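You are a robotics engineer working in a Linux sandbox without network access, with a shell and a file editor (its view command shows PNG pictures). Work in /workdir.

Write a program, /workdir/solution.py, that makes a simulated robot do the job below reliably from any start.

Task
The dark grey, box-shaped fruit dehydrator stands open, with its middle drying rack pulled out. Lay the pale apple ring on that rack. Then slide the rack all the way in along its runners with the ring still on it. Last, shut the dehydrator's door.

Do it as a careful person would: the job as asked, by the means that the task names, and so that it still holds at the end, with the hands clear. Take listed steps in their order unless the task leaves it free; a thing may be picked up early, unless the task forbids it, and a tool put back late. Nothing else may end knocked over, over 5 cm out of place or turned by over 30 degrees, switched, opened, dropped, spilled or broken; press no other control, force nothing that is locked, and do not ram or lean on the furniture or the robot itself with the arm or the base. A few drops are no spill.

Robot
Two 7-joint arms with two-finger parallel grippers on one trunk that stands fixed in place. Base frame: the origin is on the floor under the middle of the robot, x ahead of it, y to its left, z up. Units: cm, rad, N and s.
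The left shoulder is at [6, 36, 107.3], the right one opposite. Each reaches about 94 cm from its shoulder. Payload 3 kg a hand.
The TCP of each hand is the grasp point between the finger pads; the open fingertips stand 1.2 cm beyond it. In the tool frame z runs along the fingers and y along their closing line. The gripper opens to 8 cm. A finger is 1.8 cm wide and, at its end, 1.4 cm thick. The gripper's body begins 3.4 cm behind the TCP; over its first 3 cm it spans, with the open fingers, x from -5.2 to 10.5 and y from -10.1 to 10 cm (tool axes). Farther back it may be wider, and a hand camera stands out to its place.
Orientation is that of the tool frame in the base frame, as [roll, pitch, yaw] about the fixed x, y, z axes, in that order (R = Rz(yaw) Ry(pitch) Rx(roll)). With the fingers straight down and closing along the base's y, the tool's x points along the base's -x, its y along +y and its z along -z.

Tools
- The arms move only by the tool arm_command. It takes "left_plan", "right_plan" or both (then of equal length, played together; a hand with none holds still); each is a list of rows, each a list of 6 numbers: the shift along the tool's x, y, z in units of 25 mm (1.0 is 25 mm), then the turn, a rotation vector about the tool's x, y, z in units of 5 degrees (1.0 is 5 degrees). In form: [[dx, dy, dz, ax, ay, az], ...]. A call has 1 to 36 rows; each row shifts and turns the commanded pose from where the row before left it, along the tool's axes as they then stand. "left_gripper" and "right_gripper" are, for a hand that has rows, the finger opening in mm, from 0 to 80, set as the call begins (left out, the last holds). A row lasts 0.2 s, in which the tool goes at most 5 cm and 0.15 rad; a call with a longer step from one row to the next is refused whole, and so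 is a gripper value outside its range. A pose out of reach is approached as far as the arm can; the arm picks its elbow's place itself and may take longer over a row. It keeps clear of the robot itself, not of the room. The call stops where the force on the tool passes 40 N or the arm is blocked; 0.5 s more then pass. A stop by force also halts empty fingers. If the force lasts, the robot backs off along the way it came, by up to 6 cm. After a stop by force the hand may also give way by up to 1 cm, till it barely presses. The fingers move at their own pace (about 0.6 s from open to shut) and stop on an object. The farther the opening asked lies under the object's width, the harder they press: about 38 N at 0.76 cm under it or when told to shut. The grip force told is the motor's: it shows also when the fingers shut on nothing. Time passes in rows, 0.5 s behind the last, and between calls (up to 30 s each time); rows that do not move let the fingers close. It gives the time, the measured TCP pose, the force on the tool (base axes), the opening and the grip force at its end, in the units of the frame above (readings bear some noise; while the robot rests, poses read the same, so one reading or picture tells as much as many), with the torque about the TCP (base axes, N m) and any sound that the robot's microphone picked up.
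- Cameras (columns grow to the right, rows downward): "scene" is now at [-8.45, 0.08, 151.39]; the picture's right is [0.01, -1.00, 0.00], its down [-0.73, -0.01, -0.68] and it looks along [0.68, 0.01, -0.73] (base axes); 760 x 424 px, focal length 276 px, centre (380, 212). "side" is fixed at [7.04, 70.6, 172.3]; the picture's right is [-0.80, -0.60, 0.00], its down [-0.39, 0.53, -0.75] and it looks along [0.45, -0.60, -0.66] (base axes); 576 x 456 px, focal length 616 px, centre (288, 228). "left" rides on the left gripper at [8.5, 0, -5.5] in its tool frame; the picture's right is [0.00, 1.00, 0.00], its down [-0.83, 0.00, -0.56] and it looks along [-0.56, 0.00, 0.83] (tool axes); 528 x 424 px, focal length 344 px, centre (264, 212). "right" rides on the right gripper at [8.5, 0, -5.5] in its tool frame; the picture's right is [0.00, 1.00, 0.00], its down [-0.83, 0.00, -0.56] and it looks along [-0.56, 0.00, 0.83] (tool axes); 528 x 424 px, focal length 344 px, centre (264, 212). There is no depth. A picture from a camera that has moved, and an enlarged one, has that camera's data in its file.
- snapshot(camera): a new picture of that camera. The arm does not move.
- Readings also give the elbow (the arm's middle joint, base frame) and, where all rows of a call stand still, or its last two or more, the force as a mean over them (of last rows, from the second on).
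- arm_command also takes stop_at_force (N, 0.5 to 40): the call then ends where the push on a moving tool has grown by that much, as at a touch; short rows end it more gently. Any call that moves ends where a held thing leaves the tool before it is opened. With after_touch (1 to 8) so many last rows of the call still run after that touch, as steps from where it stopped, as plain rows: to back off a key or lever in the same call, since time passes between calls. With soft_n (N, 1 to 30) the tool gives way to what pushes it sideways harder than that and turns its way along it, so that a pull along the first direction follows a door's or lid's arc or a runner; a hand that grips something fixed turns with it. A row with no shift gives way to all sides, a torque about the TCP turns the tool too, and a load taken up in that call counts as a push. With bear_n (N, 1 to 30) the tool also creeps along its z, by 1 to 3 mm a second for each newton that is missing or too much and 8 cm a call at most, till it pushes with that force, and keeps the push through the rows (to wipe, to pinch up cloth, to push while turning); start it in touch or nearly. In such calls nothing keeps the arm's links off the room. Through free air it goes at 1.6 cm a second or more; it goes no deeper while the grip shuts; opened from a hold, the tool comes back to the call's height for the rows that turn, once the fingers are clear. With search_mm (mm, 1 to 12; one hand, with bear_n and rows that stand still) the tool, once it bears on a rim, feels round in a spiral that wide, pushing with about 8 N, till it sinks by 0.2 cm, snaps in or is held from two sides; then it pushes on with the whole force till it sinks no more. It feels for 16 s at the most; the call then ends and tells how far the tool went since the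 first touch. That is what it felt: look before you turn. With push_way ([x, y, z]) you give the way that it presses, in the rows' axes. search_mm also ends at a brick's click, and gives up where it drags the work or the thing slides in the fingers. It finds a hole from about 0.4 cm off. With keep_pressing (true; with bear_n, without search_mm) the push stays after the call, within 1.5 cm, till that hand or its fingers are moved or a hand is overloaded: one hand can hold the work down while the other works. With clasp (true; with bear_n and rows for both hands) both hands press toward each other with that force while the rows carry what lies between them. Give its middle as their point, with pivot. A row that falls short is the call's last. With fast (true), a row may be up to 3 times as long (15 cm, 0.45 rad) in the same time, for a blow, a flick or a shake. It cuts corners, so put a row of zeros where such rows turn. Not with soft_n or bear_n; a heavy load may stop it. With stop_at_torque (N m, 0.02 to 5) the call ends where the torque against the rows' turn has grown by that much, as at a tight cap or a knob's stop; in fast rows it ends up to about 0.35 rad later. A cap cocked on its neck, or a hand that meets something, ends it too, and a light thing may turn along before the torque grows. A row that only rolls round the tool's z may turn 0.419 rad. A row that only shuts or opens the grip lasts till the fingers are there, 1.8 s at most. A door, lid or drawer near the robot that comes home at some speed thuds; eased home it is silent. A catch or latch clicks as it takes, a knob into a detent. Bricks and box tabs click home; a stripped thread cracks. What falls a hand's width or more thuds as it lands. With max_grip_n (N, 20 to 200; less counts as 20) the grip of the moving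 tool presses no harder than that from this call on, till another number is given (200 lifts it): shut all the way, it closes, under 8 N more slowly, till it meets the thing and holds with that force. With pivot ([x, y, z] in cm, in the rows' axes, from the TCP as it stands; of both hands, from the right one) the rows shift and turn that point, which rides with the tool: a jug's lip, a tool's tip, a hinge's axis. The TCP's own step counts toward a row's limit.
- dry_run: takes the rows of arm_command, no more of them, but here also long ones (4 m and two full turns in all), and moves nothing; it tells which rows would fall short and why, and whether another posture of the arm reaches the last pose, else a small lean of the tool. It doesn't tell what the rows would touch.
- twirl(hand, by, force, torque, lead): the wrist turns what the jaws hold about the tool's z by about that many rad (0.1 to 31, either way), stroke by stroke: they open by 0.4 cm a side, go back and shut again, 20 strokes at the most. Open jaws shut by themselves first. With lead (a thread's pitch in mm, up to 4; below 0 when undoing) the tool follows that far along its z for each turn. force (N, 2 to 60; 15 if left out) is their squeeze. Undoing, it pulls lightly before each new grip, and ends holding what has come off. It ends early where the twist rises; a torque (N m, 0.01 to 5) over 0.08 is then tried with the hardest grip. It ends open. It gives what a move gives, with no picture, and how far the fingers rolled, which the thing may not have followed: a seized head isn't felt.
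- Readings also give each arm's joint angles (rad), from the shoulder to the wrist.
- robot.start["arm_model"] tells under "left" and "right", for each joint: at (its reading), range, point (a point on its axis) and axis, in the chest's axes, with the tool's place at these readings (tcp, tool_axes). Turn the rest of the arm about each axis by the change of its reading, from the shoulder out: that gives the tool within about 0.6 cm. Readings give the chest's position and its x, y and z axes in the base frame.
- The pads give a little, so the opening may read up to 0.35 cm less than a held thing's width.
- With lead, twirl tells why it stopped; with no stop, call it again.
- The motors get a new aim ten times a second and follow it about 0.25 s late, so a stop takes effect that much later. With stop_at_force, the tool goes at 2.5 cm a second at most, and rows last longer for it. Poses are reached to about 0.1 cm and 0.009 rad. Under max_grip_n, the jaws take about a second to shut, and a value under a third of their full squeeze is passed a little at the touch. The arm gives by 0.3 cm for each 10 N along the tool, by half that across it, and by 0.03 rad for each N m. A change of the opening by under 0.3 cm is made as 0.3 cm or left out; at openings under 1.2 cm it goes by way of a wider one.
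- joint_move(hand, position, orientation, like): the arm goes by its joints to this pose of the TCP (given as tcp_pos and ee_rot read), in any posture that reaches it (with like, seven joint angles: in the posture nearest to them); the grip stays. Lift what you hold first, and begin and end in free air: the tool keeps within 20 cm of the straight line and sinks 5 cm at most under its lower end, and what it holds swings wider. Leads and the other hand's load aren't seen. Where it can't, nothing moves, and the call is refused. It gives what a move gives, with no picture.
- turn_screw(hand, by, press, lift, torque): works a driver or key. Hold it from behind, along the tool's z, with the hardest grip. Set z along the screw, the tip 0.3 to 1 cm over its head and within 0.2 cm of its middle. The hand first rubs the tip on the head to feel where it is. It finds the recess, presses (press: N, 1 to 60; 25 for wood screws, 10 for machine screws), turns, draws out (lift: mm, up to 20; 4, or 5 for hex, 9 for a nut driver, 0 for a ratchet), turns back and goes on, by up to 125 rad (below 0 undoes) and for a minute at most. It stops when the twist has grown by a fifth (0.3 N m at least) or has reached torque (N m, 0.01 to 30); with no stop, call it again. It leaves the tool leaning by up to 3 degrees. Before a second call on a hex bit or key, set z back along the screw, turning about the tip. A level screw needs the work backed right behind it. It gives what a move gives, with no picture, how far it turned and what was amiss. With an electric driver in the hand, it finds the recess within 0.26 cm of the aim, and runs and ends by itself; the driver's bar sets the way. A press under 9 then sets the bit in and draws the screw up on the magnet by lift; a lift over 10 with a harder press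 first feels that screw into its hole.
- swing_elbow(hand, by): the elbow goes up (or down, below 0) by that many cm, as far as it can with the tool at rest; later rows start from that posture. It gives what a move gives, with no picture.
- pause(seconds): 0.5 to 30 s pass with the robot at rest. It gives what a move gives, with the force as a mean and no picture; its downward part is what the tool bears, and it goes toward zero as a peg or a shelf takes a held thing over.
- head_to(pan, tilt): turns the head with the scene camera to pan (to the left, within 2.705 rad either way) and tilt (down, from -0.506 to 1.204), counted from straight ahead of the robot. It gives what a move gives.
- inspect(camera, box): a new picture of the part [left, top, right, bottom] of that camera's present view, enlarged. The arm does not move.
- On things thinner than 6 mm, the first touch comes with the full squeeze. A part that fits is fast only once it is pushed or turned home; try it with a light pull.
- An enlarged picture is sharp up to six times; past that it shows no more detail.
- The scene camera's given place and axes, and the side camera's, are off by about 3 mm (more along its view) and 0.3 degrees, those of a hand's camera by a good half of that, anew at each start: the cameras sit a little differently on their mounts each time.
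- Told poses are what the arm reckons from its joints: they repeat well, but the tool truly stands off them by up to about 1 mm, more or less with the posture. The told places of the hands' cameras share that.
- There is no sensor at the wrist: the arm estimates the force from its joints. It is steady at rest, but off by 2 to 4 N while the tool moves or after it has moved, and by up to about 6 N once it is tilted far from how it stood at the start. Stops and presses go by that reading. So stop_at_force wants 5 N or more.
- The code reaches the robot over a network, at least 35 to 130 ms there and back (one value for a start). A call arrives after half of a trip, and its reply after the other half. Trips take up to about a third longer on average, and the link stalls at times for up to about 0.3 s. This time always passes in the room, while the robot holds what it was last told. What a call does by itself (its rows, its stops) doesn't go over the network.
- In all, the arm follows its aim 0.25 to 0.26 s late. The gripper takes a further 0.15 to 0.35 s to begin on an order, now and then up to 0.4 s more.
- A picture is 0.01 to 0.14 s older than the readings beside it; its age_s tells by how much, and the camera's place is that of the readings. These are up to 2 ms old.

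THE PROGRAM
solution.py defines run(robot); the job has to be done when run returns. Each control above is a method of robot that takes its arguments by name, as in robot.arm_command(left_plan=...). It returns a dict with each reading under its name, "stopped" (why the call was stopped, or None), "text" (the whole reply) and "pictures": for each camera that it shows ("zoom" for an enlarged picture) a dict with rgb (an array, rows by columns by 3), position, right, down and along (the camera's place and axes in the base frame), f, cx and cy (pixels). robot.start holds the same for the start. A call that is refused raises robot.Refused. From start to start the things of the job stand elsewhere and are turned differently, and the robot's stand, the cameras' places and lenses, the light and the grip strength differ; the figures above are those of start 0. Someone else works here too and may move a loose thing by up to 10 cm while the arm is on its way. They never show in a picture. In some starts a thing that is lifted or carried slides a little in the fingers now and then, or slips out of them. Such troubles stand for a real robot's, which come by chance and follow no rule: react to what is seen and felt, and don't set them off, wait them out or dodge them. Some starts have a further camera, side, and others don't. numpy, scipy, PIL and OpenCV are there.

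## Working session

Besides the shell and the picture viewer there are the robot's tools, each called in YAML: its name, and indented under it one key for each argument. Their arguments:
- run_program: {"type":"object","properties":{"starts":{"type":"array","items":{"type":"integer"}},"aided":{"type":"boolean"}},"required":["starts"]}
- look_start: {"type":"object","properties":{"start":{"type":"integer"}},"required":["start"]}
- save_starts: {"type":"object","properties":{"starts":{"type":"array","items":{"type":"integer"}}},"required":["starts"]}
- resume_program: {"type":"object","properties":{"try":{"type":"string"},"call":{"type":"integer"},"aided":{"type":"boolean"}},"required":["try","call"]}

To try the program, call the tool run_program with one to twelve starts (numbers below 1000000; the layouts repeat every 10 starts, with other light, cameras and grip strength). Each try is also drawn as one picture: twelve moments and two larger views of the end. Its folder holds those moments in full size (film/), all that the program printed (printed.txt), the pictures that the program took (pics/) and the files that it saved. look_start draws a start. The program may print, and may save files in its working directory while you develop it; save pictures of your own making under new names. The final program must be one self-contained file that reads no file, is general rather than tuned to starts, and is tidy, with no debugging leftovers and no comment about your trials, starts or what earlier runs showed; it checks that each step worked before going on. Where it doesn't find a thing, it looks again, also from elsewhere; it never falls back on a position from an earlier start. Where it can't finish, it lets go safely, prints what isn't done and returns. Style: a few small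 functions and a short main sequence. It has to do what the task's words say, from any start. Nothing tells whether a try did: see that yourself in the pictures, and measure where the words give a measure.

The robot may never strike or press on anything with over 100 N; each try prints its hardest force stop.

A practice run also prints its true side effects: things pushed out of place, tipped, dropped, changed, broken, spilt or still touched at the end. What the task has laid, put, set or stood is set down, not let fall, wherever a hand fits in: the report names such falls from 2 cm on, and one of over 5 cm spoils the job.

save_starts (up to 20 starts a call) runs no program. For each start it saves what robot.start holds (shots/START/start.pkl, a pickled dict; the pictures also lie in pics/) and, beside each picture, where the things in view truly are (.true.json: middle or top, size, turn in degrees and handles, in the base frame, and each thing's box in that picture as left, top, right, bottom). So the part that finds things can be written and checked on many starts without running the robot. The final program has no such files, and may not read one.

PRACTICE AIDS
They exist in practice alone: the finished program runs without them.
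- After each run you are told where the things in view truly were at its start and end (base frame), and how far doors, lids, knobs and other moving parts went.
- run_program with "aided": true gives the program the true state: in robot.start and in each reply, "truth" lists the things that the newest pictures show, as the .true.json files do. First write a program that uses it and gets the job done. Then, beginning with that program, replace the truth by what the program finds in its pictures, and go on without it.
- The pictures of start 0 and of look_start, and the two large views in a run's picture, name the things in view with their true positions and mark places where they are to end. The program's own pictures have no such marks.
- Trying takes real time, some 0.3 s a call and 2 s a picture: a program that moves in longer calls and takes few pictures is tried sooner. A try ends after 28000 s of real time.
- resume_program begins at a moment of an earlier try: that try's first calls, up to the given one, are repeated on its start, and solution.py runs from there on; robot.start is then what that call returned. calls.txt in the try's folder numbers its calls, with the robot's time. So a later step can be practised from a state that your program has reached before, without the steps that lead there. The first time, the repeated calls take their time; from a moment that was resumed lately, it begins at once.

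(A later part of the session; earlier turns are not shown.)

```bash
cd /workdir && cat dev/p1_head.py dev/p2*.py
```

```text
"""Lay the apple ring on the dehydrator's middle rack, slide the rack in and shut the door.

Lengths are in cm, angles in rad. The dehydrator's own frame has its origin at the foot of
the middle of its front, with x into it, y to its left and z up. Its state is the vector
(x, y, z, yaw, how far the rack is out, how far the door is open). A key of a route is
(x, y, z, heading, lean) of the tool, followed by the rack's and the door's state there.
"""
from contextlib import suppress
from functools import partial
from itertools import chain, product

import cv2
import numpy as np
from scipy.spatial.transform import Rotation

OUT, SWING = 4, 5
HANDS = ("left", "right")
UP = np.array([0.0, 0.0, 1.0])
RNG = np.random.default_rng(0)

# The dehydrator as boxes: (what the box moves with, low corner, high corner).
PARTS = {
    "head": ("body", (0, -15, 24.15), (33.5, 15, 30.9)),
    "case": ("body", (1.6, -15, 0), (33.5, 15, 24.15)),
    "dial": ("body", (-2.8, -11, 25.2), (0, -7, 29.2)),
    "rack": ("rack", (2.35, -13.5, 10.05), (29, 13.5, 10.4)),
    "tab": ("rack", (2.0, -4, 10.2), (2.4, 4, 12.3)),
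    "door": ("door", (0.2, -29.7, 0.6), (1.35, 0, 23.4)),
    "window": ("door", (0.1, -24.5, 5.8), (0.2, -5.4, 17.6)),
    "knob": ("door", (-3.0, -28.6, 10.1), (0, -25.4, 13.3)),
}
WORKTOP = ("body", (-9, -150, -8), (45, 150, 0))
HINGE = np.array([0.0, 15.0, 0.0])
AJAR = 0.45  # the door is swung this far, then pressed home
RACK_TOP, BOARD_TOP, DRYER_TOP = 10.4, 1.4, 31.0
RING_RADIUS, RING_THICK = 3.3, 0.7
RING_SEEN, DRYER_SEEN = 2.3, 0.22  # least scores that count as seen
# Where a hand looks from: (x, y, z, lean) in the dehydrator's frame.
FRONT_VIEWS = [(-30, -5, 44, 0.2), (-32, -10, 42, 0.2), (-24, 0, 38, 0.2)]
INSIDE_VIEWS = [(-18, 3, 25, 0.5), (-15, 0, 22, 0.5), (-20, -5, 28, 0.4)]
TABLE_VIEWS = [(-12, 38, 38, 0.2), (-14, 58, 40, 0.2), (-24, 0, 38, 0.2), (-12, -36, 38, 0.2), (0, 32, 40, 0)]

# Spheres round the arm. Forearm: (back from the wrist, inward, radius). Others: (x, y, z, radius) in the tool frame.
FOREARM = [(38, 0, 7.5), (32, 0, 7), (25, 0, 6.3), (19, 3, 6.5), (13, 7, 5.2), (7, 8, 5.2), (0, 8, 5.5), (0, 0, 5.8)]
WRIST = [(8.5, 0, -5.5, 2.2), (-5, 0, -12.5, 3.3), (0, 0, -13, 4.8), (0, 0, -19, 5.2), (0, 0, -25, 5.2)]
TIPS = [(0, 4.4, 0, 1.2), (0, -4.4, 0, 1.2), (2.2, 0, 0, 1.2), (-2.2, 0, 0, 1.2), (0, 0, 0, 1.2)]  # fingers and ring
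UNSOUND = 1000  # the cost of a route that cannot be driven


def LOG(*a):
    pass


class Trouble(Exception):
    """A step could not be done."""


# ---------------------------------------------------------------- geometry

def stack(*columns):
    return np.stack(np.broadcast_arrays(*columns), -1).astype(float)


def spin(points, angle):
    """Points (..., 3) turned about the vertical."""
    x, y, z = np.moveaxis(np.asarray(points, float), -1, 0)
    c, s = np.cos(angle), np.sin(angle)
    return stack(c * x - s * y, s * x + c * y, z)


def to_base(state, points, frame="body"):
    """Points of the body, the rack or the door in the base frame."""
    if frame == "rack":
        points = points - state[..., OUT, None] * [1, 0, 0]
    if frame == "door":
        points = spin(points, -state[..., SWING]) + HINGE
    return spin(points, state[..., 3]) + state[..., :3]


def to_part(state, points, frame="body"):
    """The inverse of to_base."""
    points = spin(points - state[..., :3], -state[..., 3])
    if frame == "rack":
        points = points + state[..., OUT, None] * [1, 0, 0]
    if frame == "door":
        points = spin(points - HINGE, state[..., SWING])
    return points


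def grid(*axes):
    return np.array(list(product(*axes)), float)


def project(pic, points):
    rel = points - pic["position"]
    depth = np.maximum(rel @ pic["along"], 1e-3)
    return np.stack([pic["cx"] + pic["f"] * (rel @ pic["right"]) / depth,
                     pic["cy"] + pic["f"] * (rel @ pic["down"]) / depth], -1)


def in_view(pic, points):
    pixels = project(pic, points)
    return ((pixels > 0) & (pixels < pic["rgb"].shape[1::-1])).all(-1)


def sample(image, pixels):
    """The image's values at pixels (..., 2); zero outside of it."""
    xy = np.clip(pixels - 0.5, -9, 9999).astype(np.float32).reshape(-1, pixels.shape[-2], 2)
    values = np.concatenate([cv2.remap(image, xy[i:i + 30000], None, cv2.INTER_LINEAR)
                             for i in range(0, len(xy), 30000)])
    return values.reshape(pixels.shape[:-1] + image.shape[2:])


def lab(pic, blur):
    rgb = cv2.GaussianBlur(pic["rgb"].astype(np.float32) / 255, (0, 0), blur)
    return cv2.cvtColor(rgb, cv2.COLOR_RGB2Lab)


def pixels_per_cm(pic, point):
    return pic["f"] / max((point - pic["position"]) @ pic["along"], 5.0)


def climb(score, guess, spread, rounds, count=300):
    """Cross-entropy search for the highest score near a guess."""
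    best, mix = [guess], np.diag(np.asarray(spread, float))
    for _ in range(rounds):
        trials = np.vstack([best[0], guess, guess + RNG.standard_normal((count, len(mix))) @ mix])
        best = trials[np.argsort(-score(trials))[:count // 10]]
        guess = best.mean(0)
        mix = np.linalg.qr(np.vstack([(best - guess) / np.sqrt(1.2 * len(best)), 0.5 * mix]), "r")
    return best[0]

# ---------------------------------------------------------------- seeing the dehydrator

def gradient_tensor(image):
    """Per pixel: the sums over the channels of gx*gx, gx*gy and gy*gy."""
    gy, gx = np.gradient(np.atleast_3d(image), axis=(0, 1))
    return np.dstack([(gx * gx).sum(2), (gx * gy).sum(2), (gy * gy).sum(2)])


def rough_states(pic):
    """For each worktop height, the state that best covers a speckled rack and a dark top."""
    colour = lab(pic, 0.8)
    xx, xy, yy = cv2.split(cv2.GaussianBlur(gradient_tensor(colour[..., 0]), (0, 0), 3))
    rough = np.sqrt(np.maximum((xx + yy) / 2 - np.hypot((xx - yy) / 2, xy), 0))
    colour = lab(pic, 2)
    grey = np.clip((22 - np.hypot(colour[..., 1], colour[..., 2])) / 10, 0, 1)
    speckled = grey * np.clip(rough / 1.2 - 0.4, 0, 1) * np.clip(colour[..., 0] / 15 - 1.5, 0, 1)
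    dark = grey * np.clip((55 - colour[..., 0]) / 15, 0, 1) * np.clip(1.5 - rough, 0, 1)
    rack = grid([-14, -11, -5, 1], [-12, -9, 0, 9, 12], [RACK_TOP])
    around = np.r_[grid([-19], np.linspace(-12, 12, 5), [RACK_TOP]), grid([-12, -5], [-16.5, 16.5], [RACK_TOP])]
    top = grid([3, 16, 30], [-13, 0, 13], [DRYER_TOP])
    found = []
    for height in range(74, 99, 6):
        states = grid(np.arange(30, 105, 2.5), np.arange(-65, 66, 2.5), [height],
                      np.radians(np.arange(-72, 73, 9)), [18], [np.radians(110)])
        cover = [sample(image, project(pic, to_base(states[:, None], points))).mean(1)
                 for image, points in ((speckled, rack), (speckled, around), (dark, top))]
        found.append(states[np.argmax(2 * cover[0] - cover[1] + cover[2])])
    return found


def hidden(state, points, eye):
    """Which points the dehydrator's solid parts hide from the eye."""
    blocked = np.zeros(len(points), bool)
    for frame, low, high in (PARTS[name] for name in ("head", "case", "rack", "door")):
        start = to_part(state, points, frame)
        way = to_part(state, eye, frame) - start + 1e-9
        way /= np.linalg.norm(way, axis=1, keepdims=True)
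        hits = (np.array([low, high])[:, None] - start) / way
        enter, leave = hits.min(0).max(1), hits.max(0).min(1)
        blocked |= (leave > enter + 0.05) & (leave > 2.0)
    return blocked


def outline(state, pic):
    """For each frame, short pieces (n, 2, 3) of its parts' silhouettes that the camera sees."""
    pieces = {"body": [], "rack": [], "door": []}
    for name in ("head", "case", "rack", "tab", "door", "window"):
        frame, *bounds = PARTS[name]
        eye = to_part(state, pic["position"], frame)
        facing = [eye < bounds[0], eye > bounds[1]]
        for k, a, b in product(range(3), (0, 1), (0, 1)):
            i, j = (k + 1) % 3, (k + 2) % 3
            if facing[a][i] != facing[b][j]:
                for along in np.arange(bounds[0][k] + 0.7, bounds[1][k] - 0.7, 1.0):
                    piece = np.zeros((2, 3))
                    piece[:, i], piece[:, j], piece[:, k] = bounds[a][i], bounds[b][j], (along, along + 0.1)
                    pieces[frame].append(piece)
    for frame, found in pieces.items():
        found = np.array(found)
        points = to_base(state, found[:, 0], frame)
        pieces[frame] = found[in_view(pic, points) & ~hidden(state, points, pic["position"])]
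    return pieces


def edge_map(pic, state, blur):
    sigma = max(blur * pixels_per_cm(pic, to_base(state, 15 * UP)), 0.8)
    return gradient_tensor(lab(pic, sigma)) * sigma ** 2


def edge_score(pic, edges, pieces, states):
    """For each state, how well the outline's pieces lie along the picture's edges (0 to 1)."""
    ends = np.hstack([to_base(states[:, None, None], part, frame) for frame, part in pieces.items()])
    if ends.shape[1] < 10:
        return np.zeros(len(states))
    ends = project(pic, ends)
    way = ends[:, :, 1] - ends[:, :, 0]
    u, v = np.moveaxis(way / (np.linalg.norm(way, axis=2, keepdims=True) + 1e-9), 2, 0)
    xx, xy, yy = np.moveaxis(sample(edges, ends[:, :, 0]), 2, 0)
    across = np.sqrt(np.abs(v * v * xx - 2 * u * v * xy + u * u * yy))
    along = np.sqrt(np.abs(u * u * xx + 2 * u * v * xy + v * v * yy))
    return (np.maximum(across - 2 * along, 0) / (across + 4)).mean(1)


def fit_dryer(pic, state, spread):
    """The state near this one whose outline fits the picture best, and how well it does."""
    for blur, share in ((1.0, 1.0), (0.45, 0.35), (0.2, 0.12)):
        score = partial(edge_score, pic, edge_map(pic, state, blur), outline(state, pic))
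        state = climb(score, state, np.multiply(spread, share), 9)
    return state, score(state[None])[0]


def scan_joint(pic, state, index):
    """The state with the rack (OUT) or the door (SWING) where in its whole travel it fits the picture."""
    frame, values = ("rack", np.arange(0, 20.5, 0.25)) if index == OUT else ("door", np.arange(0, 2, 0.02))
    edges, states = edge_map(pic, state, 0.25), changed(state, index, values)
    scores = np.array([edge_score(pic, edges, {frame: outline(s, pic)[frame]}, s[None])[0] for s in states])
    if index == OUT:  # seen from above, the rack below fits as well as this one partly drawn out
        return states[np.argmax(scores > 0.7 * scores.max())]
    return states[scores.argmax()]
```

```bash
cd /workdir && cat dev/p3*.py dev/p4*.py dev/p5*.py
```

```text
# ---------------------------------------------------------------- seeing the ring

def circle(radius, count):
    return spin([radius, 0, 0], np.arange(count) * 2 * np.pi / count)


def ring_rim(pic, centres, radius, count):
    """Points round the silhouette of discs whose undersides are centred at centres (n, 3)."""
    offsets = circle(radius, count)
    far_side = (centres - pic["position"]) @ offsets.T > -radius * RING_RADIUS
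    return centres[:, None] + offsets + RING_THICK * far_side[..., None] * UP


def ringness(pic, centres):
    """For each place, how plainly an even disc, paler than its ground, shows there: by its rim and by its hole."""
    colour = lab(pic, 0.8)
    tops = centres[:, None] + RING_THICK * UP
    flesh, rim, hole = (sample(colour, project(pic, points)) for points in (
        tops + np.r_[circle(2.6, 12), circle(1.7, 6)], ring_rim(pic, centres, 4.0, 16), tops + circle(0.35, 4)))
    mean = flesh.mean(1, keepdims=True)
    light = mean[:, 0, 0]
    pale = (light > 15) & (np.median((mean - rim) @ [1, -1, 0], 1) > 0.1 * light) & in_view(pic, centres)
    uneven = np.linalg.norm((flesh - mean) * [0.7, 1, 0.3], axis=2).mean(1) + light / 100 + 0.5
    rim, hole = (np.linalg.norm((part - mean) * [0.5, 1, 1], axis=2) for part in (rim, hole))
    return pale * np.array([np.sort(rim)[:, 3], 0.8 * hole.max(1)]) / uneven


def fit_ring(pic, centre):
    """The ring's place from its rim. From close by, its size tells its distance too."""
    view = (centre - pic["position"]) / np.linalg.norm(centre - pic["position"])
    axes = np.array([[1, 0, 0], [0, 1, 0], 3 * view * (pixels_per_cm(pic, centre) > 8)])
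    for blur, spread in ((0.25, 0.4), (0.07, 0.15)):
        colour = lab(pic, max(blur * pixels_per_cm(pic, centre), 0.6))

        def score(shifts):
            inner, outer = (sample(colour, project(pic, ring_rim(pic, centre + shifts @ axes, radius, 48)))
                            for radius in (RING_RADIUS - blur - 0.05, RING_RADIUS + blur + 0.05))
            return np.sqrt(np.linalg.norm(inner - outer, axis=2)).mean(1)
        centre = centre + climb(score, np.zeros(3), [spread] * 3, 8) @ axes
    return centre


def find_ring(pic, dryer):
    """The middle of the ring's underside, or None. It may lie on the table, board, rack or dehydrator."""
    places = [grid(np.arange(-14, 36, 0.4), np.arange(-75, 76, 0.4), [0, BOARD_TOP]),
              grid(np.arange(2, 28, 0.4) - dryer[OUT], np.arange(-14, 14.1, 0.4), [RACK_TOP]),
              grid(np.arange(0, 34, 0.4), np.arange(-15, 15.1, 0.4), [DRYER_TOP])]
    centres = to_base(dryer, np.concatenate(places))
    score = np.concatenate([ringness(pic, part).min(0) for part in np.array_split(centres, 6)])
    return fit_ring(pic, centres[score.argmax()]) if score.max() > RING_SEEN else None


def ring_on_rack(pic, dryer):
    """Whether the picture shows the ring lying on the rack."""
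    centres = to_base(dryer, grid(np.arange(5, 26, 0.3), np.arange(-11, 11.1, 0.3), [RACK_TOP]), "rack")
    LOG("on_rack", ringness(pic, centres)[0].max())
    return ringness(pic, centres)[0].max() > RING_SEEN

# ---------------------------------------------------------------- planning routes

def tool_axes(heading, lean):
    """The tool's rotation with level jaws and the fingers leaning from straight down toward the heading."""
    c, s = np.cos(lean), np.sin(lean)
    return np.stack([spin(axis, heading) for axis in (stack(-c, 0, -s), stack(0, 1, 0 * c), stack(s, 0, -c))], -1)


def key(dryer, point, heading, lean, frame="body"):
    """A key from a point and a heading given in one of the dehydrator's frames."""
    heading = heading + dryer[..., 3] - (frame == "door") * dryer[..., SWING]
    return stack(*to_base(dryer, np.asarray(point, float), frame).T, heading, lean, dryer[..., OUT], dryer[..., SWING])


def shifted(keys, back=0.0, up=0.0):
    """Keys drawn back along the fingers and raised."""
    heading, lean = keys[..., 3], keys[..., 4]
    out = back * np.sin(lean)
    return keys + stack(-out * np.cos(heading), -out * np.sin(heading), back * np.cos(lean) + up, 0, 0, 0, 0)


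def changed(dryer, index, value):
    return stack(*(value if i == index else column for i, column in enumerate(dryer.T)))


class Arm:
    """An arm's kinematics, for many postures at once, with spheres that wrap its links."""

    def __init__(self, start, hand):
        model, chest = start["arm_model"][hand], np.array(start["chest axes"])
        self.at, self.limits = np.array(model["at"]), np.array(model["range"]).T
        self.limits[0, 3] = 0.55  # the elbow is straight a little below this
        self.points = np.array(model["point"]) @ chest + start["chest position"]
        self.axes = np.array(model["axis"]) @ chest
        self.tcp = np.array(model["tcp"]) @ chest + start["chest position"]
        self.tool = (np.array(model["tool_axes"]) @ chest).T
        wrist, inward = self.points[4], self.axes[5] * (1 if hand == "right" else -1)
        fore = self.axes[4] * np.sign(self.axes[4] @ (wrist - self.points[3]))
        palm = grid([-5.2, 3.3], np.linspace(-10, 10, 7), [-3.4, -6.4, -9.4], [0])
        forearm, hand_parts = np.array(FOREARM), np.r_[palm, WRIST, TIPS]
        self.forearm = wrist - forearm[:, :1] * fore + forearm[:, 1:2] * inward
        self.hand = self.tcp + hand_parts[:, :3] @ self.tool.T
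        self.radii = np.r_[forearm[:, 2], hand_parts[:, 3]]

    def forward(self, angles):
        """The TCP, the tool's axes, the Jacobian and the spheres' centres."""
        turn, shift = np.tile(np.eye(3), (len(angles), 1, 1)), np.zeros((len(angles), 3))
        points, axes, links = [], [], []
        for point, axis, angle in zip(self.points, self.axes, (angles - self.at).T):
            points.append(turn @ point + shift)
            axes.append(turn @ axis)
            turn = turn @ Rotation.from_rotvec(np.outer(angle, axis)).as_matrix()
            shift = points[-1] - turn @ point
            links.append((turn.transpose(0, 2, 1), shift[:, None]))
        tcp, axes = turn @ self.tcp + shift, np.stack(axes, 1)
        jacobian = np.dstack([np.cross(axes, tcp[:, None] - np.stack(points, 1)) / 100, axes])
        spheres = np.hstack([self.forearm @ links[4][0] + links[4][1], self.hand @ links[6][0] + links[6][1]])
        return tcp, turn @ self.tool, jacobian.transpose(0, 2, 1), spheres

    def track(self, angles, keys):
        """Least joint motion to the keys: the angles, by how many cm they miss, the spheres' centres."""
        goal = tool_axes(keys[:, 3], keys[:, 4])
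        for last in (False, False, True):
            tcp, axes, jacobian, spheres = self.forward(angles)
            twist = np.cross(axes, goal, axis=1).sum(2) / 2
            error = np.c_[(keys[:, :3] - tcp) / 100, twist]
            if last:
                return angles, np.linalg.norm(error * [100, 100, 100, 30, 30, 30], axis=1), spheres
            pull = np.linalg.solve(jacobian @ jacobian.transpose(0, 2, 1) + 2e-4 * np.eye(6), error[..., None])
            angles = np.clip(angles + (jacobian * pull).sum(1).clip(-0.4, 0.4), *(self.limits + [[0.08], [-0.08]]))

    def swivel(self, angles, key, amounts):
        """Postures that hold the tool at the key with the shoulder turned by about these amounts."""
        for _ in range(4):
            angles = self.track(angles + np.outer(amounts / 2, np.eye(7)[0]), key[None])[0]
        return angles


def clearance(dryer, keys, points, boxes):
    """How far points (n, m, 3) are outside of the nearest box, with rack and door as at the keys."""
    states = changed(changed(dryer, OUT, keys[:, 5]), SWING, keys[:, 6])[:, None]
    local = {frame: to_part(states, points, frame) for frame in ("body", "rack", "door")}
    nearest = np.hypot(points[..., 0] + 16, points[..., 1]) - 8  # the robot's own neck
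    for frame, low, high in boxes:
        outside = np.maximum(low - local[frame], local[frame] - high)
        nearest = np.minimum(nearest, np.linalg.norm(outside.clip(0), axis=2) + outside.max(2).clip(None, 0))
    return nearest


def rehearse(arm, angles, dryer, routes, boxes, pushing):
    """For routes (n, keys, 7) begun at angles (n, 7): a cost for tightness and strain, and which can be driven."""
    cost, sound = np.zeros(len(routes)), np.ones(len(routes), bool)
    for first, second in zip(routes.transpose(1, 0, 2), routes.transpose(1, 0, 2)[1:]):
        length = np.linalg.norm((second - first)[:, :5] * [1, 1, 1, 25, 25], axis=1)
        room, miss = np.full((len(routes), len(arm.radii)), np.inf), np.zeros(len(routes))
        for share in np.linspace(0, 1, 2 + int(np.median(length) / 4))[1:]:
            keys, before = first + share * (second - first), angles
            angles, error, spheres = arm.track(angles, keys)
            room = np.minimum(room, clearance(dryer, keys, spheres, boxes) - arm.radii)
            miss = np.maximum(miss, error)
            cost += 6 * ((angles - before) ** 2).max(1)
        body, tips = room[:, :-len(TIPS)].min(1), room[:, -len(TIPS):].min(1)
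        strain = ((0.4 - np.abs(angles[:, None] - arm.limits).min(1)).clip(0) ** 2).sum(1)
        cost += (3.5 - body).clip(0) ** 2 + 8 * miss + 40 * strain
        cost += (2.5 - room[:, -1]).clip(0) ** 2 if pushing else 3 * (3.5 - tips).clip(0) ** 2
        sound &= (body > (0.3 if pushing else 1.2)) & (miss < 0.6)
    return cost, sound


def plan(bot, hand, route, guess, spread, swivel=0.0, avoid=(), pushing=False):
    """Choose the free numbers of route(*numbers) -> (keys, cost) and, within swivel, the first posture.

    Gives the cost (UNSOUND or more if the route cannot be driven), that posture, the keys and the numbers.
    """
    arm, here = bot.arms[hand], bot.key(hand)

    def judge(trials):
        keys, cost = route(*trials.T[1:])
        routes = np.stack(np.broadcast_arrays(here, *keys), 1)
        turn = np.where(np.abs(trials[:, 0]) < 0.35, 0, trials[:, 0].clip(-1.2, 1.2))
        postures = arm.swivel(bot.angles(hand), here, turn)
        effort, sound = rehearse(arm, postures, bot.dryer, routes, [*PARTS.values(), WORKTOP, *avoid], pushing)
        return cost + effort + 4 * np.abs(turn) + UNSOUND * ~sound, postures, routes[:, 1:]
    best = climb(lambda trials: -judge(trials)[0], np.r_[0, guess], np.r_[swivel, spread], 7, 150)
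    LOG("   option", hand, judge(best[None])[0][0], best.round(2))
    return [result[0] for result in judge(best[None])] + [best[1:]]


# ---------------------------------------------------------------- driving the robot

class Bot:
    """The robot with its latest readings and the latest state of the dehydrator."""

    def __init__(self, robot):
        self.robot, self.reading, self.dryer = robot, robot.start, None
        self.arms = {hand: Arm(robot.start, hand) for hand in HANDS}

    def angles(self, hand):
        return np.array(self.reading[hand + "_joint angles"])

    def gap(self, hand):
        return self.reading[hand + "_finger_gap"]

    def axes(self, hand):
        return Rotation.from_euler("xyz", self.reading[hand + "_ee_rot"]).as_matrix()

    def key(self, hand):
        axes = self.axes(hand)
        heading, lean = np.arctan2(-axes[0, 1], axes[1, 1]), np.arctan2(-axes[2, 0], -axes[2, 2])
        joints = (0, 0) if self.dryer is None else self.dryer[OUT:]
        return np.r_[self.reading[hand + "_tcp_pos"], heading, lean, joints]

    def command(self, hand, rows, **options):
        self.reading = self.robot.arm_command(**{hand + "_plan": rows}, **options)
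        return not self.reading["stopped"]

    def follow(self, hand, keys, step=2.5, **options):
        """Move through the keys at step cm a row. False if the move was stopped or fell short."""
        poses = [self.key(hand)]
        for goal in keys:
            way = goal - poses[-1]
            count = int(np.ceil(max(np.linalg.norm(way[:3]) / step, np.linalg.norm(way[3:5]) / 0.09, 1)))
            poses += list(np.linspace(poses[-1], goal, count + 1)[1:])
        poses = np.array(poses)
        axes = np.r_[[self.axes(hand)], tool_axes(poses[1:, 3], poses[1:, 4])]
        shifts = np.einsum("nij,ni->nj", axes[:-1], np.diff(poses[:, :3], axis=0))
        turns = Rotation.from_matrix(axes[:-1].transpose(0, 2, 1) @ axes[1:]).as_rotvec(degrees=True)
        rows = np.c_[shifts / 2.5, turns / 5].tolist()
        done = all(self.command(hand, rows[i:i + 36], **options) for i in range(0, len(rows), 36))
        return done and np.linalg.norm((self.key(hand) - poses[-1])[:3]) < 1.5

    def move(self, hand, keys, step=2.5, **options):
        if not self.follow(hand, keys, step, **options):
            raise Trouble(f"the {hand} hand did not get where it was sent")

    def touch(self, hand, goal, force, step):
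        """Creep toward the goal. True if something was felt on the way."""
        self.follow(hand, [goal], step, stop_at_force=force)
        return bool(self.reading["stopped"])

    def jaws(self, hand, mm):
        """Open or shut the fingers gently."""
        if abs(self.gap(hand) - mm / 10) > 0.2:
            self.command(hand, [[0.0] * 6] * 6, max_grip_n=20, **{hand + "_gripper": mm})

    def take_posture(self, hand, angles):
        """Swing the elbow to about this posture of the present pose."""
        self.reading = self.robot.joint_move(hand=hand, position=list(self.reading[hand + "_tcp_pos"]),
                                             orientation=list(self.reading[hand + "_ee_rot"]), like=angles.tolist())
        now, wanted = self.arms[hand].forward(np.array([self.angles(hand), angles]))[3][:, 0, 2]
        if wanted < now - 1.5:
            self.reading = self.robot.swing_elbow(hand=hand, by=float(wanted - now))

    def picture(self, camera):
        return self.robot.snapshot(camera=camera)["pictures"][camera]


def park(bot):
    """Bring the hands high up to their own sides, out of the head camera's view."""
    for hand, side in zip(HANDS, (1, -1)):
        here = bot.key(hand)
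        rest = np.r_[32, 50 * side, 130, 0, 0, here[5:]]

        def route(x, y, z):
            return [here + stack(x, y, np.abs(z), 0, 0, 0, 0), rest], (x * x + y * y + z * z) / 200
        if np.linalg.norm(here - rest) > 2:
            bot.move(hand, [rest] if bot.dryer is None else plan(bot, hand, route, [0] * 3, [10] * 3)[2], step=3)


def prepare(bot, route, guess, spread, **options):
    """Park, plan the route for both hands and get the better one ready. Gives that hand and the keys."""
    park(bot)
    for swivel in (0.7, 0.0, 1.0, 0.0, 1.0, 0.0):
        plans = {hand: plan(bot, hand, route, guess, spread, swivel, **options) for hand in HANDS}
        hand = min(plans, key=lambda name: plans[name][0])
        cost, posture, keys, numbers = plans[hand]
        if cost < UNSOUND:
            if np.abs(posture - bot.angles(hand)).max() < 0.1:
                return hand, list(keys)
            bot.take_posture(hand, posture)
            guess = numbers
    raise Trouble("no arm has a clear way there")
```

```bash
cd /workdir && cat dev/p6*.py; cat dev/dbg.py; cat dev/lg.sh
```

```text
# ---------------------------------------------------------------- looking for things

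def head_picture(bot, pan):
    park(bot)
    bot.reading = bot.robot.head_to(pan=float(pan), tilt=0.7)
    return bot.picture("scene")


def hand_pictures(bot, views):
    """Pictures by either hand from about these views, as far as they can be reached."""
    for *point, lean in views:
        def route(x, y, z, heading):
            view = key(bot.dryer, np.add(point, stack(x, y, z)), heading, lean)
            return [view], (x * x + y * y + z * z) / 8 + 8 * heading ** 2
        with suppress(Trouble):
            hand, keys = prepare(bot, route, [0, 0, 0, 0], [3, 3, 2, 0.2])
            bot.move(hand, keys, step=3, **{hand + "_gripper": 80})
            yield bot.picture(hand)


def survey(bot, joint=None):
    """Measure the dehydrator from close by; joint names a part that may be anywhere. Gives the picture."""
    for doubt, pic in enumerate(hand_pictures(bot, FRONT_VIEWS), 1):
        guess = bot.dryer if joint is None else scan_joint(pic, bot.dryer, joint)
        state, quality = fit_dryer(pic, guess, np.multiply([1, 1, 1, 0.03, 0.4, 0.02], doubt))
        if quality > DRYER_SEEN:
            bot.dryer = state
            return pic
    raise Trouble("the dehydrator could not be made out from close by")


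def find_dryer(bot):
    for pan in (0.0, 0.5, -0.5):
        pic = head_picture(bot, pan)
        fits = [fit_dryer(pic, state, [2, 2, 2, 0.08, 0.5, 0.08]) for state in rough_states(pic)]
        state, quality = max(fits, key=lambda fit: fit[1])
        if quality > DRYER_SEEN:
            bot.dryer = state
            return survey(bot)
    raise Trouble("the dehydrator was not found")


def table_pictures(bot):
    """Two rounds of pictures that may show the ring: from the head, then from over the table."""
    for _ in range(2):
        yield head_picture(bot, np.arctan2(*to_base(bot.dryer, 1.5 * HINGE)[1::-1]))
        yield from hand_pictures(bot, TABLE_VIEWS)


# ---------------------------------------------------------------- laying the ring

def ring_route(dryer, ring, blocked):
    """Keys: high over the ring, close over it, grasp, lifted, three across the door, over the rack, laid.

    The ring stays over the table or the rack as far as it can. Blocked headings are shunned.
    """
    x, y, z = to_part(dryer, ring)

    def route(heading, lean, lay_heading, lay_x, lay_y, cross_x, cross_z, cross_lean):
        lean, lay_heading = lean.clip(0, 0.5), lay_heading.clip(-0.8, 0.8)
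        lay_x, lay_y = lay_x.clip(8, 12), lay_y.clip(-6, 6)
        tip = 1.2 * np.cos(lean) + 0.9 * np.sin(lean)
        grasp = key(dryer, stack(x, y, z + tip), heading, lean)
        lay = key(dryer, stack(lay_x, lay_y, RACK_TOP + tip), lay_heading, lean, "rack")
        keys = [shifted(grasp, back=max(24 - z, 12)), shifted(grasp, back=8), grasp, shifted(grasp, up=4),
                key(dryer, stack(cross_x, y, np.maximum(cross_z, z + 5)), heading, cross_lean),
                key(dryer, stack(cross_x, np.minimum(y, 10), cross_z), lay_heading, cross_lean),
                key(dryer, stack(lay_x - 1, lay_y, cross_z - 3), lay_heading, cross_lean, "rack"),
                shifted(lay, up=3), lay]
        cost = 25 * lean ** 2 + 8 * (cross_lean - lean) ** 2 + (lay_y ** 2 + (cross_z - 27) ** 2 / 2) / 20
        cost += (cross_x + 2).clip(None, 0) ** 2 / 4
        return keys, cost + sum(40 * np.cos(grasp[:, 3] - other) ** 8 for other in blocked)
    return route


def close_in(bot, hand, keys, ring):
    """Come down over the ring, looking again at each stop. Gives the grasp key, or None if the ring is gone."""
    high, close, grasp = keys
    drift = np.zeros(7)
    for stops in ([high], [close], [shifted(grasp, back=6), shifted(grasp, up=2)]):
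        guard = {} if stops[0] is high else {"stop_at_force": 8}
        if not bot.follow(hand, stops + drift, **guard):
            return None
        seen = find_ring(bot.picture(hand), bot.dryer)
        if seen is None or np.linalg.norm((seen - ring)[:2] - drift[:2]) > (2 if guard else 3.5):
            return None
        drift[:3] = seen - ring
    return grasp + drift


def holding(bot, hand):
    return bot.gap(hand) > RING_RADIUS and bot.reading[hand + "_grasp_force"] > 3


def grip_ring(bot, hand, grasp, blocked):
    """Feel for the surface under the ring and shut on its rim. A heading that doesn't get down is noted."""
    bot.move(hand, [shifted(grasp, up=1.8)], step=1)
    bot.touch(hand, shifted(grasp, up=-0.9), force=6, step=0.25)
    if bot.key(hand)[2] > grasp[2] + 0.55:
        blocked.append(grasp[3])
        return False
    bot.move(hand, [shifted(bot.key(hand), up=0.08)])
    bot.jaws(hand, 25)
    return -1.1 < bot.gap(hand) - 2 * RING_RADIUS < 0.3


def carry_ring(bot, hand, keys):
    """Take the ring through the keys and set it down at the last. False if it is lost or had to go back."""
    trail = [bot.key(hand)]
    for stop in keys[:-1]:
        arrived = bot.follow(hand, [stop])
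        if not holding(bot, hand):
            return False
        if not arrived:
            bot.follow(hand, trail[::-1], step=1)
            return False
        trail.append(stop)
    bot.touch(hand, shifted(keys[-1], up=-1.2), force=6, step=0.3)
    return holding(bot, hand)


def move_ring(bot, ring, blocked):
    """One try at bringing the ring to the rack. Gives whether it was set down, and the hand's last picture."""
    x, y, _ = to_part(bot.dryer, ring)
    clutter = ("body", (x + 3, max(y + 9, 50), 0), (90, 120, 32))  # other things may stand beyond the ring
    hand, keys = prepare(bot, ring_route(bot.dryer, ring, blocked), [0, 0.15, -0.2, 8, 1, -5, 33, 0.3],
                         [1.1, 0.2, 0.4, 1, 2, 3, 3, 0.2], avoid=[clutter])
    bot.jaws(hand, 80)
    grasp = close_in(bot, hand, keys[:3], ring)
    laid = (grasp is not None and grip_ring(bot, hand, grasp, blocked)
            and carry_ring(bot, hand, [shifted(grasp, up=4), *keys[4:]]))
    bot.jaws(hand, 80)
    here = bot.key(hand)
    if here[2] < bot.dryer[2] + 20:
        bot.move(hand, [shifted(here, up=2), shifted(here, back=8, up=2)], step=1.5)
    return laid, bot.picture(hand)


def lay_ring(bot):
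    """Bring the ring to the rack. If it slips onto the rack, it is laid anew where the hand fits there."""
    tries, blocked, laid = 8, [], False
    for pic in table_pictures(bot):
        while (ring := find_ring(pic, bot.dryer)) is not None:
            on_rack = ring_on_rack(pic, bot.dryer)
            if on_rack and laid:
                return
            if not tries:
                raise Trouble("the apple ring could not be brought to the rack")
            tries -= 1
            try:
                laid, pic = move_ring(bot, ring, blocked)
            except Trouble:
                if not on_rack:
                    break
                print("The apple ring slipped onto the rack and could not be laid anew")
                return
    raise Trouble("the apple ring was not found within reach")


# ---------------------------------------------------------------- rack and door

def fingertip_reach(heading, lean):
    """How far the shut fingertips stand ahead of the TCP toward an upright face."""
    return (1.2 * np.sin(lean) + 0.9 * np.cos(lean)) * np.cos(heading) + 1.2 * np.abs(np.sin(heading))


def press_home(bot, hand, keys):
    """Push with shut fingers along keys: above, start, ..., near, home, back. True if a stop is felt at home."""
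    above, start, *stroke, home, back = keys
    bot.move(hand, [above], step=3, **{hand + "_gripper": 0})
    bot.move(hand, [start], step=2)
    bot.follow(hand, stroke, stop_at_force=12)
    beyond = home + (home - back) * 1.5 / np.linalg.norm(home - back)
    felt = bot.touch(hand, beyond, force=8, step=0.08) and np.linalg.norm((bot.key(hand) - home)[:3]) < 1.5
    bot.move(hand, [bot.key(hand) + back - home], step=1.5)
    return felt


def push_rack(bot):
    """Push the rack in by its tab. True if its stop was felt."""
    dryer = bot.dryer

    def route(heading, first_lean, last_lean):
        def at(out, gap, lean):
            point = stack(PARTS["tab"][1][0] - fingertip_reach(heading, lean) - gap, 0, 11.5)
            return key(changed(dryer, OUT, out), point, heading, lean, "rack")
        start, near = at(dryer[OUT], 3.5, first_lean.clip(0.5)), at(min(1.8, dryer[OUT]), 0, last_lean)
        keys = [shifted(start, up=16), start, near, at(0, 0, last_lean), at(0, 8, last_lean)]
        return keys, 10 * heading ** 2 + 4 * (first_lean - last_lean) ** 2
    felt = press_home(bot, *prepare(bot, route, [0, 0.9, 1.1], [0.2, 0.2, 0.12], pushing=True))
    bot.dryer = changed(dryer, OUT, 0) if felt else dryer
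    return felt


def slide_rack_in(bot):
    survey(bot)
    for _ in range(3):
        felt = push_rack(bot)
        pic = survey(bot, OUT)
        if felt and bot.dryer[OUT] < 0.8:
            if any(ring_on_rack(view, bot.dryer) for view in chain([pic], hand_pictures(bot, INSIDE_VIEWS))):
                return
            raise Trouble("the apple ring is no longer seen on the rack")
    raise Trouble("the rack does not go all the way in")


def swing_door(bot):
    """Swing the door most of the way with the fingers hanging over its top edge."""
    dryer = bot.dryer

    def route(first, last, lean, radius):
        def at(share, gap):
            state = changed(dryer, SWING, dryer[SWING] + share * (AJAR - dryer[SWING]))
            point = stack(-1.3 - gap, -radius.clip(15, 26), 22)
            return key(state, point, first + share * (last - first) + state[SWING], lean, "door")
        arc = [at(share, 0) for share in np.linspace(0, 1, 7)]
        keys = [shifted(at(0, 4), up=10), at(0, 4), *arc, shifted(arc[-1], up=6)]
        return keys, 4 * lean ** 2 + (radius - 24) ** 2 / 30
    hand, (above, start, *arc, _) = prepare(bot, route, [0, 0, 0, 24], [0.7, 0.7, 0.15, 3], pushing=True)
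    bot.move(hand, [above], step=3, **{hand + "_gripper": 0})
    bot.move(hand, [start], step=1.5)
    if bot.follow(hand, arc, stop_at_force=12):
        bot.dryer = changed(dryer, SWING, AJAR)
    bot.move(hand, [shifted(bot.key(hand), up=6)], step=1.5)


def press_door(bot):
    """Press the door shut by the face of its knob. True if its stop was felt."""
    dryer = bot.dryer

    def route(heading, lean):
        def at(swing, gap):
            point = stack(PARTS["knob"][1][0] - fingertip_reach(heading, lean) - gap, -27, 11.9)
            return key(changed(dryer, SWING, swing), point, heading + swing / 2, lean, "door")
        start, near = at(dryer[SWING], 4), min(0.07, dryer[SWING])
        keys = [shifted(start, up=16), start, at((dryer[SWING] + near) / 2, 0), at(near, 0), at(0, 0), at(0, 6)]
        return keys, 20 * heading ** 2 + 10 * (lean - 0.8) ** 2
    felt = press_home(bot, *prepare(bot, route, [0, 0.8], [0.2, 0.15], pushing=True))
    bot.dryer = changed(dryer, SWING, 0) if felt else dryer
    return felt


def shut_door(bot):
    for _ in range(5):
        felt = swing_door(bot) if bot.dryer[SWING] > AJAR + 0.25 else press_door(bot)
        survey(bot, SWING)
        if felt and bot.dryer[SWING] < 0.04:
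            return
    raise Trouble("the door does not shut")


def run(robot):
    bot = Bot(robot)
    steps = [find_dryer, lay_ring, slide_rack_in, shut_door]
    try:
        while steps:
            steps[0](bot)
            steps.pop(0)
    except (Trouble, robot.Refused) as trouble:
        print(f"Not done: {', '.join(step.__name__ for step in steps)}: {trouble}")
    with suppress(Trouble, robot.Refused):
        park(bot)


# ---- debug wrapper
import re, time, traceback, pickle
np.set_printoptions(suppress=True, precision=2, linewidth=200)
_F = open("log.txt", "w")
_G = {"n": 0}
def LOG(*a):
    print(*a, file=_F, flush=True)
def _wrap(name, show):
    f = globals()[name]
    def g(*a, **k):
        t = time.time(); r = f(*a, **k)
        LOG(name, show(a, r), "%.1fs" % (time.time() - t)); return r
    globals()[name] = g
_wrap("fit_dryer", lambda a, r: (r[0] * [1, 1, 1, 57.3, 1, 57.3], round(r[1], 2)))
_wrap("scan_joint", lambda a, r: r[4:] * [1, 57.3])
_wrap("find_ring", lambda a, r: r if r is None else (r, to_part(a[1], r)))
def _enter(name):
    f = globals()[name]
    def g(*a, **k):
        LOG(">>", name); r = f(*a, **k); LOG("<<", name, r if isinstance(r, (bool, np.bool_)) else ""); return r
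    globals()[name] = g
for _n in "survey close_in grip_ring carry_ring push_rack swing_door press_door".split():
    _enter(_n)
class _Spy:
    def __init__(s, robot): s.r = robot; s.start = robot.start; s.Refused = robot.Refused
    def __getattr__(s, name):
        def call(**k):
            _G["n"] += 1
            r = getattr(s.r, name)(**k)
            if name in ("arm_command", "joint_move", "swing_elbow"):
                h = k.get("hand") or ("left" if "left_plan" in k else "right")
                snd = re.findall(r"heard[^\n]*", r["text"])
                LOG("  #%d t%.0f" % (_G["n"], r["time"]), name[:5], h[0], len(k.get(h + "_plan", [])), np.array(r[h + "_tcp_pos"]), "q", np.array(r[h + "_joint angles"]),
                    "F", np.array(r[h + "_ft_force"]).round(1), "gap", r[h + "_finger_gap"], "gf", r[h + "_grasp_force"], r["stopped"] or "", *snd)
            else:
                LOG("  #%d" % _G["n"], name, k)
                if "pictures" in r and r["pictures"]:
                    pickle.dump(r["pictures"], open("pic%03d.pkl" % _G["n"], "wb"))
            return r
        return call
_run = run
def run(robot):
    _run(_Spy(robot))
# lg.sh DIR [from-pattern]: compact log
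sed -n "/${2:-.}/,\$p" runs/$1/log.txt | grep -v option | sed -E 's/ q \[[^]]*\]//; s/arm_c //; s/array\(|np.float64//g; s/stopped in row ([0-9]+) \([a-z]+ hand\): (the force on the tool changed by as much as was asked)?/STOP\1 /; s/ +/ /g; s/\{.camera.: .([a-z]+).\}/\1/' | cut -c1-${W:-150}
```

```bash
cd /workdir && W=130 sh dev/lg.sh 015_start34 'close_in' | head -70; echo ------; W=130 sh dev/lg.sh 015_start41 'close_in' | head -70
```

```text
>> close_in
 #10 t37 l 15 [ 63.33 43.59 111.17] F [-0.1 0.7 -0.3] gap 8.01 gf 0.1 
 #11 snapshot left
find_ring ([62.11, 43.02, 87.32]), [ 2.93, 48.02, 1.45])) 2.6s
 #12 t44 l 6 [61.94 42.92 96.48] F [-0.2 0.3 1. ] gap 8.01 gf 0.1 
 #13 snapshot left
find_ring ([62.15, 43.02, 87.38]), [ 2.97, 48.02, 1.51])) 2.4s
 #14 t47 l 3 [62.1 42.95 90.61] F [ 0. 1.8 -0.7] gap 8.01 gf 0.0 
 #15 snapshot left
find_ring ([67.64, 46.47, 87.52]), [ 8.45, 51.48, 1.65])) 3.5s
<< close_in 
 #16 t50 l 8 [ 61.98 42.77 100.55] F [ 0.4 0.8 -1.1] gap 8.01 gf 0.1 
 #17 snapshot left
find_ring ([67.72, 46.47, 87.4 ]), [ 8.54, 51.48, 1.53])) 2.0s
on_rack 0.0
 #18 t56 l 15 [ 32.11 50.21 130.1 ] F [ 0.8 2.1 -1.3] gap 8.01 gf 0.1 
>> close_in
 #19 t69 l 16 [ 66.55 45.4 110.99] F [0.9 1.4 0.2] gap 8.01 gf 0.1 
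 #20 snapshot left
find_ring ([67.74, 46.53, 87.11]), [ 8.55, 51.54, 1.24])) 2.1s
 #21 t76 l 6 [67.42 46.28 96.34] F [0.2 1.6 0.1] gap 8.01 gf 0.1 
 #22 snapshot left
find_ring ([67.72, 46.48, 87.36]), [ 8.53, 51.49, 1.49])) 1.8s
 #23 t80 l 3 [67.73 46.45 90.6 ] F [-0.8 2.2 -0.2] gap 8.01 gf 0.3 
 #24 snapshot left
find_ring ([67.66, 46.46, 87.48]), [ 8.48, 51.47, 1.61])) 1.7s
<< close_in 
>> grip_ring
 #25 t82 l 1 [67.71 46.49 90.53] F [-1.5 1.7 0.8] gap 8.01 gf 0.0 
 #26 t84 l 11 [67.67 46.47 88.68] F [-1.1 1.6 -0.9] gap 8.01 gf 0.1 STOP11 ; the commanded pose now lies on the row's line, as far
 #27 t85 l 1 [67.67 46.47 88.68] F [-1.1 1.8 -0.7] gap 8.01 gf 0.1 
 #28 t88 l 6 [67.66 46.47 88.71] F [ 0.1 0.7 -0.5] gap 6.27 gf 17.1 
<< grip_ring True
>> carry_ring
 #29 t89 l 2 [67.66 46.46 92.79] F [-0.6 1.6 -1.2] gap 6.27 gf 17.4 
 #30 t91 l 13 [ 63.23 46.45 104.36] F [-0.5 1.7 -0.7] gap 4.5 gf 0.1 STOP6 the held thing left the tool; the commanded pose is now
<< carry_ring False
 #31 t93 l 6 [ 63.23 46.44 104.35] F [-0.5 1.4 -0.7] gap 8.01 gf 0.0 
 #32 t95 l 8 [ 62.43 45.81 114.26] F [-1. 2.6 -0.5] gap 8.01 gf 0.1 
 #33 snapshot left
find_ring ([64.63, 46.42, 87.1 ]), [ 5.44, 51.43, 1.23])) 0.6s
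on_rack 0.0
 #34 t100 l 13 [ 31.81 49.91 129.96] F [0.4 1. 0.6] gap 8.01 gf 0.1 
>> close_in
 #35 t113 l 15 [ 63.63 45.63 110.99] F [ 0. 1.2 -1.2] gap 8.01 gf 0.1 
 #36 snapshot left
find_ring ([64.6 , 46.43, 87.16]), [ 5.42, 51.44, 1.29])) 1.0s
 #37 t120 l 6 [64.15 46.12 96.36] F [-0.2 2.7 1. ] gap 8.01 gf 0.1 
 #38 snapshot left
find_ring ([64.55, 46.4 , 87.36]), [ 5.37, 51.41, 1.49])) 3.0s
 #39 t123 l 3 [64.51 46.47 90.64] F [0.9 2. 1.7] gap 8.01 gf 0.1 
 #40 snapshot left
find_ring ([64.54, 46.38, 87.48]), [ 5.35, 51.38, 1.62])) 2.4s
<< close_in 
>> grip_ring
 #41 t125 l 1 [64.52 46.35 90.53] F [ 0. 1.5 -1.2] gap 8.01 gf 0.0 
 #42 t128 l 11 [64.58 46.33 88.68] F [ 0.6 2.1 -0.3] gap 8.01 gf 0.1 STOP11 ; the commanded pose now lies on the row's line, as fa
 #43 t128 l 1 [64.58 46.34 88.79] F [-0.2 2. -0.5] gap 8.01 gf 0.0 
 #44 t131 l 6 [64.58 46.34 88.78] F [-0.2 2.1 -0.4] gap 6.01 gf 16.5 
<< grip_ring True
>> carry_ring
 #45 t132 l 2 [64.55 46.47 92.69] F [-0.3 0.4 -1.2] gap 6.01 gf 16.1 
 #46 t135 l 12 [ 56.7 46.46 121.15] F [-1.4 2.3 -0.9] gap 6.01 gf 16.6 
 #47 t140 l 17 [ 56.48 5.05 121.25] F [ 0.3 1. -1.5] gap 5.85 gf 17.3 
 #48 t141 l 5 [ 47.74 -3.08 118.21] F [-0.5 3.1 -0.1] gap 5.82 gf 16.9 
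 #49 t143 l 8 [ 48.85 -3.11 100.55] F [ 0.1 1.9 -2.3] gap 5.82 gf 17.1 
 #50 t146 l 15 [48.88 -3.1 98.15] F [-0.3 0.1 0.1] gap 5.82 gf 17.0 STOP11 ; the commanded pose now lies on the row's line, as far
<< carry_ring True
 #51 t148 l 6 [48.88 -3.1 98.15] F [-0.3 0. 0.3] gap 8.01 gf 0.1 
 #52 t151 l 8 [ 48.39 -2.99 108.1 ] F [-0.3 0.5 -1.6] gap 8.01 gf 0.1 
------
>> close_in
 #10 t35 l 23 [ 77.21 24.29 110.58] F [ 3.1 0.4 -0.7] gap 8.0 gf 0.1 
 #11 snapshot left
find_ring ([76.95, 25.67, 87.26]), [ 3.16, 50.64, 1.75])) 0.5s
 #12 t42 l 6 [76.32 24.86 96.43] F [ 0.8 0.4 -1.4] gap 8.0 gf 0.1 
 #13 snapshot left
find_ring ([76.97, 25.71, 87.37]), [ 3.19, 50.67, 1.86])) 2.0s
 #14 t45 l 3 [76.95 25.68 90.71] F [ 2.4 0.4 -1.1] gap 8.0 gf 0.1 
 #15 snapshot left
find_ring ([76.98, 25.7 , 87.39]), [ 3.19, 50.67, 1.89])) 1.5s
<< close_in 
>> grip_ring
 #16 t46 l 1 [76.95 25.67 90.52] F [ 3.5 2. -0.9] gap 8.0 gf 0.1 
 #17 t49 l 11 [76.96 25.69 88.74] F [1.7 2. 0.1] gap 8.0 gf 0.2 STOP10 ; the commanded pose now lies on the row's line, as far alo
 #18 t50 l 1 [76.95 25.71 88.82] F [ 2.5 1.4 -3.2] gap 8.0 gf 0.0 
 #19 t52 l 6 [76.96 25.7 88.81] F [ 2. 0.3 -2.1] gap 6.28 gf 17.7 
<< grip_ring True
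>> carry_ring
 #20 t53 l 2 [76.94 25.7 92.64] F [ 2. 0.1 -0.7] gap 6.28 gf 17.4 
 #21 t56 l 12 [ 72.34 26.24 111.35] F [ 0.5 0. -1.7] gap 5.15 gf 0.1 STOP9 the held thing left the tool; the commanded pose is now
<< carry_ring False
 #22 t58 l 6 [ 72.34 26.24 111.37] F [ 0.3 0.7 -1. ] gap 7.96 gf 0.1 
 #23 snapshot left
find_ring None 0.6s
 #24 t64 l 18 [ 31.92 49.95 130.05] F [ 1.9 0.4 -2.1] gap 7.96 gf 0.1 
 #25 t70 l 16 [ 61.9 13.04 123.58] F [1.6 1.8 0.3] gap 7.96 gf 0.0 
 #26 snapshot left
find_ring ([73.53, 26.64, 86.9 ]), [-0.25, 51.63, 1.4 ])) 1.6s
on_rack 1.2733888952770942
 #27 t76 l 17 [ 32.04 50.05 129.68] F [ 0.5 1.1 -1.3] gap 7.96 gf 0.1 
>> close_in
 #28 t90 l 21 [ 71.12 24. 110.44] F [ 0.3 0.7 -0.6] gap 7.96 gf 0.1 
 #29 snapshot left
find_ring ([73.38, 26.46, 87.25]), [-0.41, 51.44, 1.74])) 2.6s
 #30 t97 l 6 [72.4 25.44 96.5 ] F [ 0.6 1.7 -2.3] gap 7.96 gf 0.1 
 #31 snapshot left
find_ring ([73.37, 26.49, 87.35]), [-0.41, 51.47, 1.85])) 1.8s
 #32 t101 l 3 [73.41 26.58 90.62] F [ 2.1 -0.2 -1.5] gap 7.96 gf 0.0 
 #33 snapshot left
find_ring ([75.76, 28.27, 87.41]), [ 1.99, 53.24, 1.9 ])) 3.1s
<< close_in 
 #34 t104 l 8 [ 72.53 25.55 100.52] F [ 3.5 2.2 -2.6] gap 7.96 gf 0.1 
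 #35 snapshot left
find_ring ([75.74, 28.25, 87.34]), [ 1.96, 53.22, 1.84])) 2.6s
on_rack 0.0
 #36 t110 l 20 [ 32.08 50.03 130.06] F [ 3.4 -0.7 -1.2] gap 7.96 gf 0.0 
>> close_in
 #37 t124 l 21 [ 73.51 25.6 110.35] F [ 0.8 1.2 -1.9] gap 7.96 gf 0.0 
 #38 snapshot left
find_ring ([75.81, 28.27, 87.18]), [ 2.04, 53.24, 1.68])) 0.9s
 #39 t131 l 6 [75.05 27.23 96.49] F [ 5. 0.7 -0.5] gap 7.96 gf 0.1 
 #40 snapshot left
find_ring ([75.74, 28.25, 87.35]), [ 1.97, 53.22, 1.85])) 1.1s
 #41 t134 l 3 [75.72 28.27 90.6 ] F [ 1.2 0.9 -0.6] gap 7.96 gf 0.1 
 #42 snapshot left
find_ring ([75.76, 28.27, 87.39]), [ 1.99, 53.24, 1.89])) 1.5s
<< close_in 
>> grip_ring
 #43 t136 l 1 [75.81 28.26 90.54] F [ 1.1 0.4 -1. ] gap 7.96 gf 0.0 
 #44 t138 l 11 [75.79 28.2 88.77] F [ 2.7 0. -1.8] gap 7.96 gf 0.2 STOP10 ; the commanded pose now lies on the row's line, as far 
 #45 t139 l 1 [75.81 28.2 88.79] F [ 3.8 1.2 -1.5] gap 7.98 gf 0.4 
 #46 t141 l 6 [75.81 28.2 88.8 ] F [ 3.1 1.1 -1.7] gap 5.93 gf 18.7 
<< grip_ring True
>> carry_ring
 #47 t142 l 2 [75.78 28.33 92.73] F [ 4.5 -0.6 -1.8] gap 5.93 gf 18.5 
 #48 t145 l 12 [ 70.42 28.03 120.75] F [ 1.9 0.4 -1.5] gap 5.93 gf 18.3 
 #49 t149 l 18 [ 70.88 -14.98 120.69] F [ 2.1 -1. -3. ] gap 5.82 gf 19.2 
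 #50 t151 l 5 [ 62.7 -21.52 117.72] F [ 3.6 -0.4 -2.4] gap 5.82 gf 19.1 
 #51 t153 l 8 [ 63.75 -21.56 100.21] F [ 1.7 1. -1.2] gap 5.8 gf 18.4 
 #52 t156 l 14 [ 63.73 -21.61 98.28] F [0.3 1.5 0.9] gap 5.8 gf 18.2 STOP9 ; the commanded pose now lies on the row's line, as far
```

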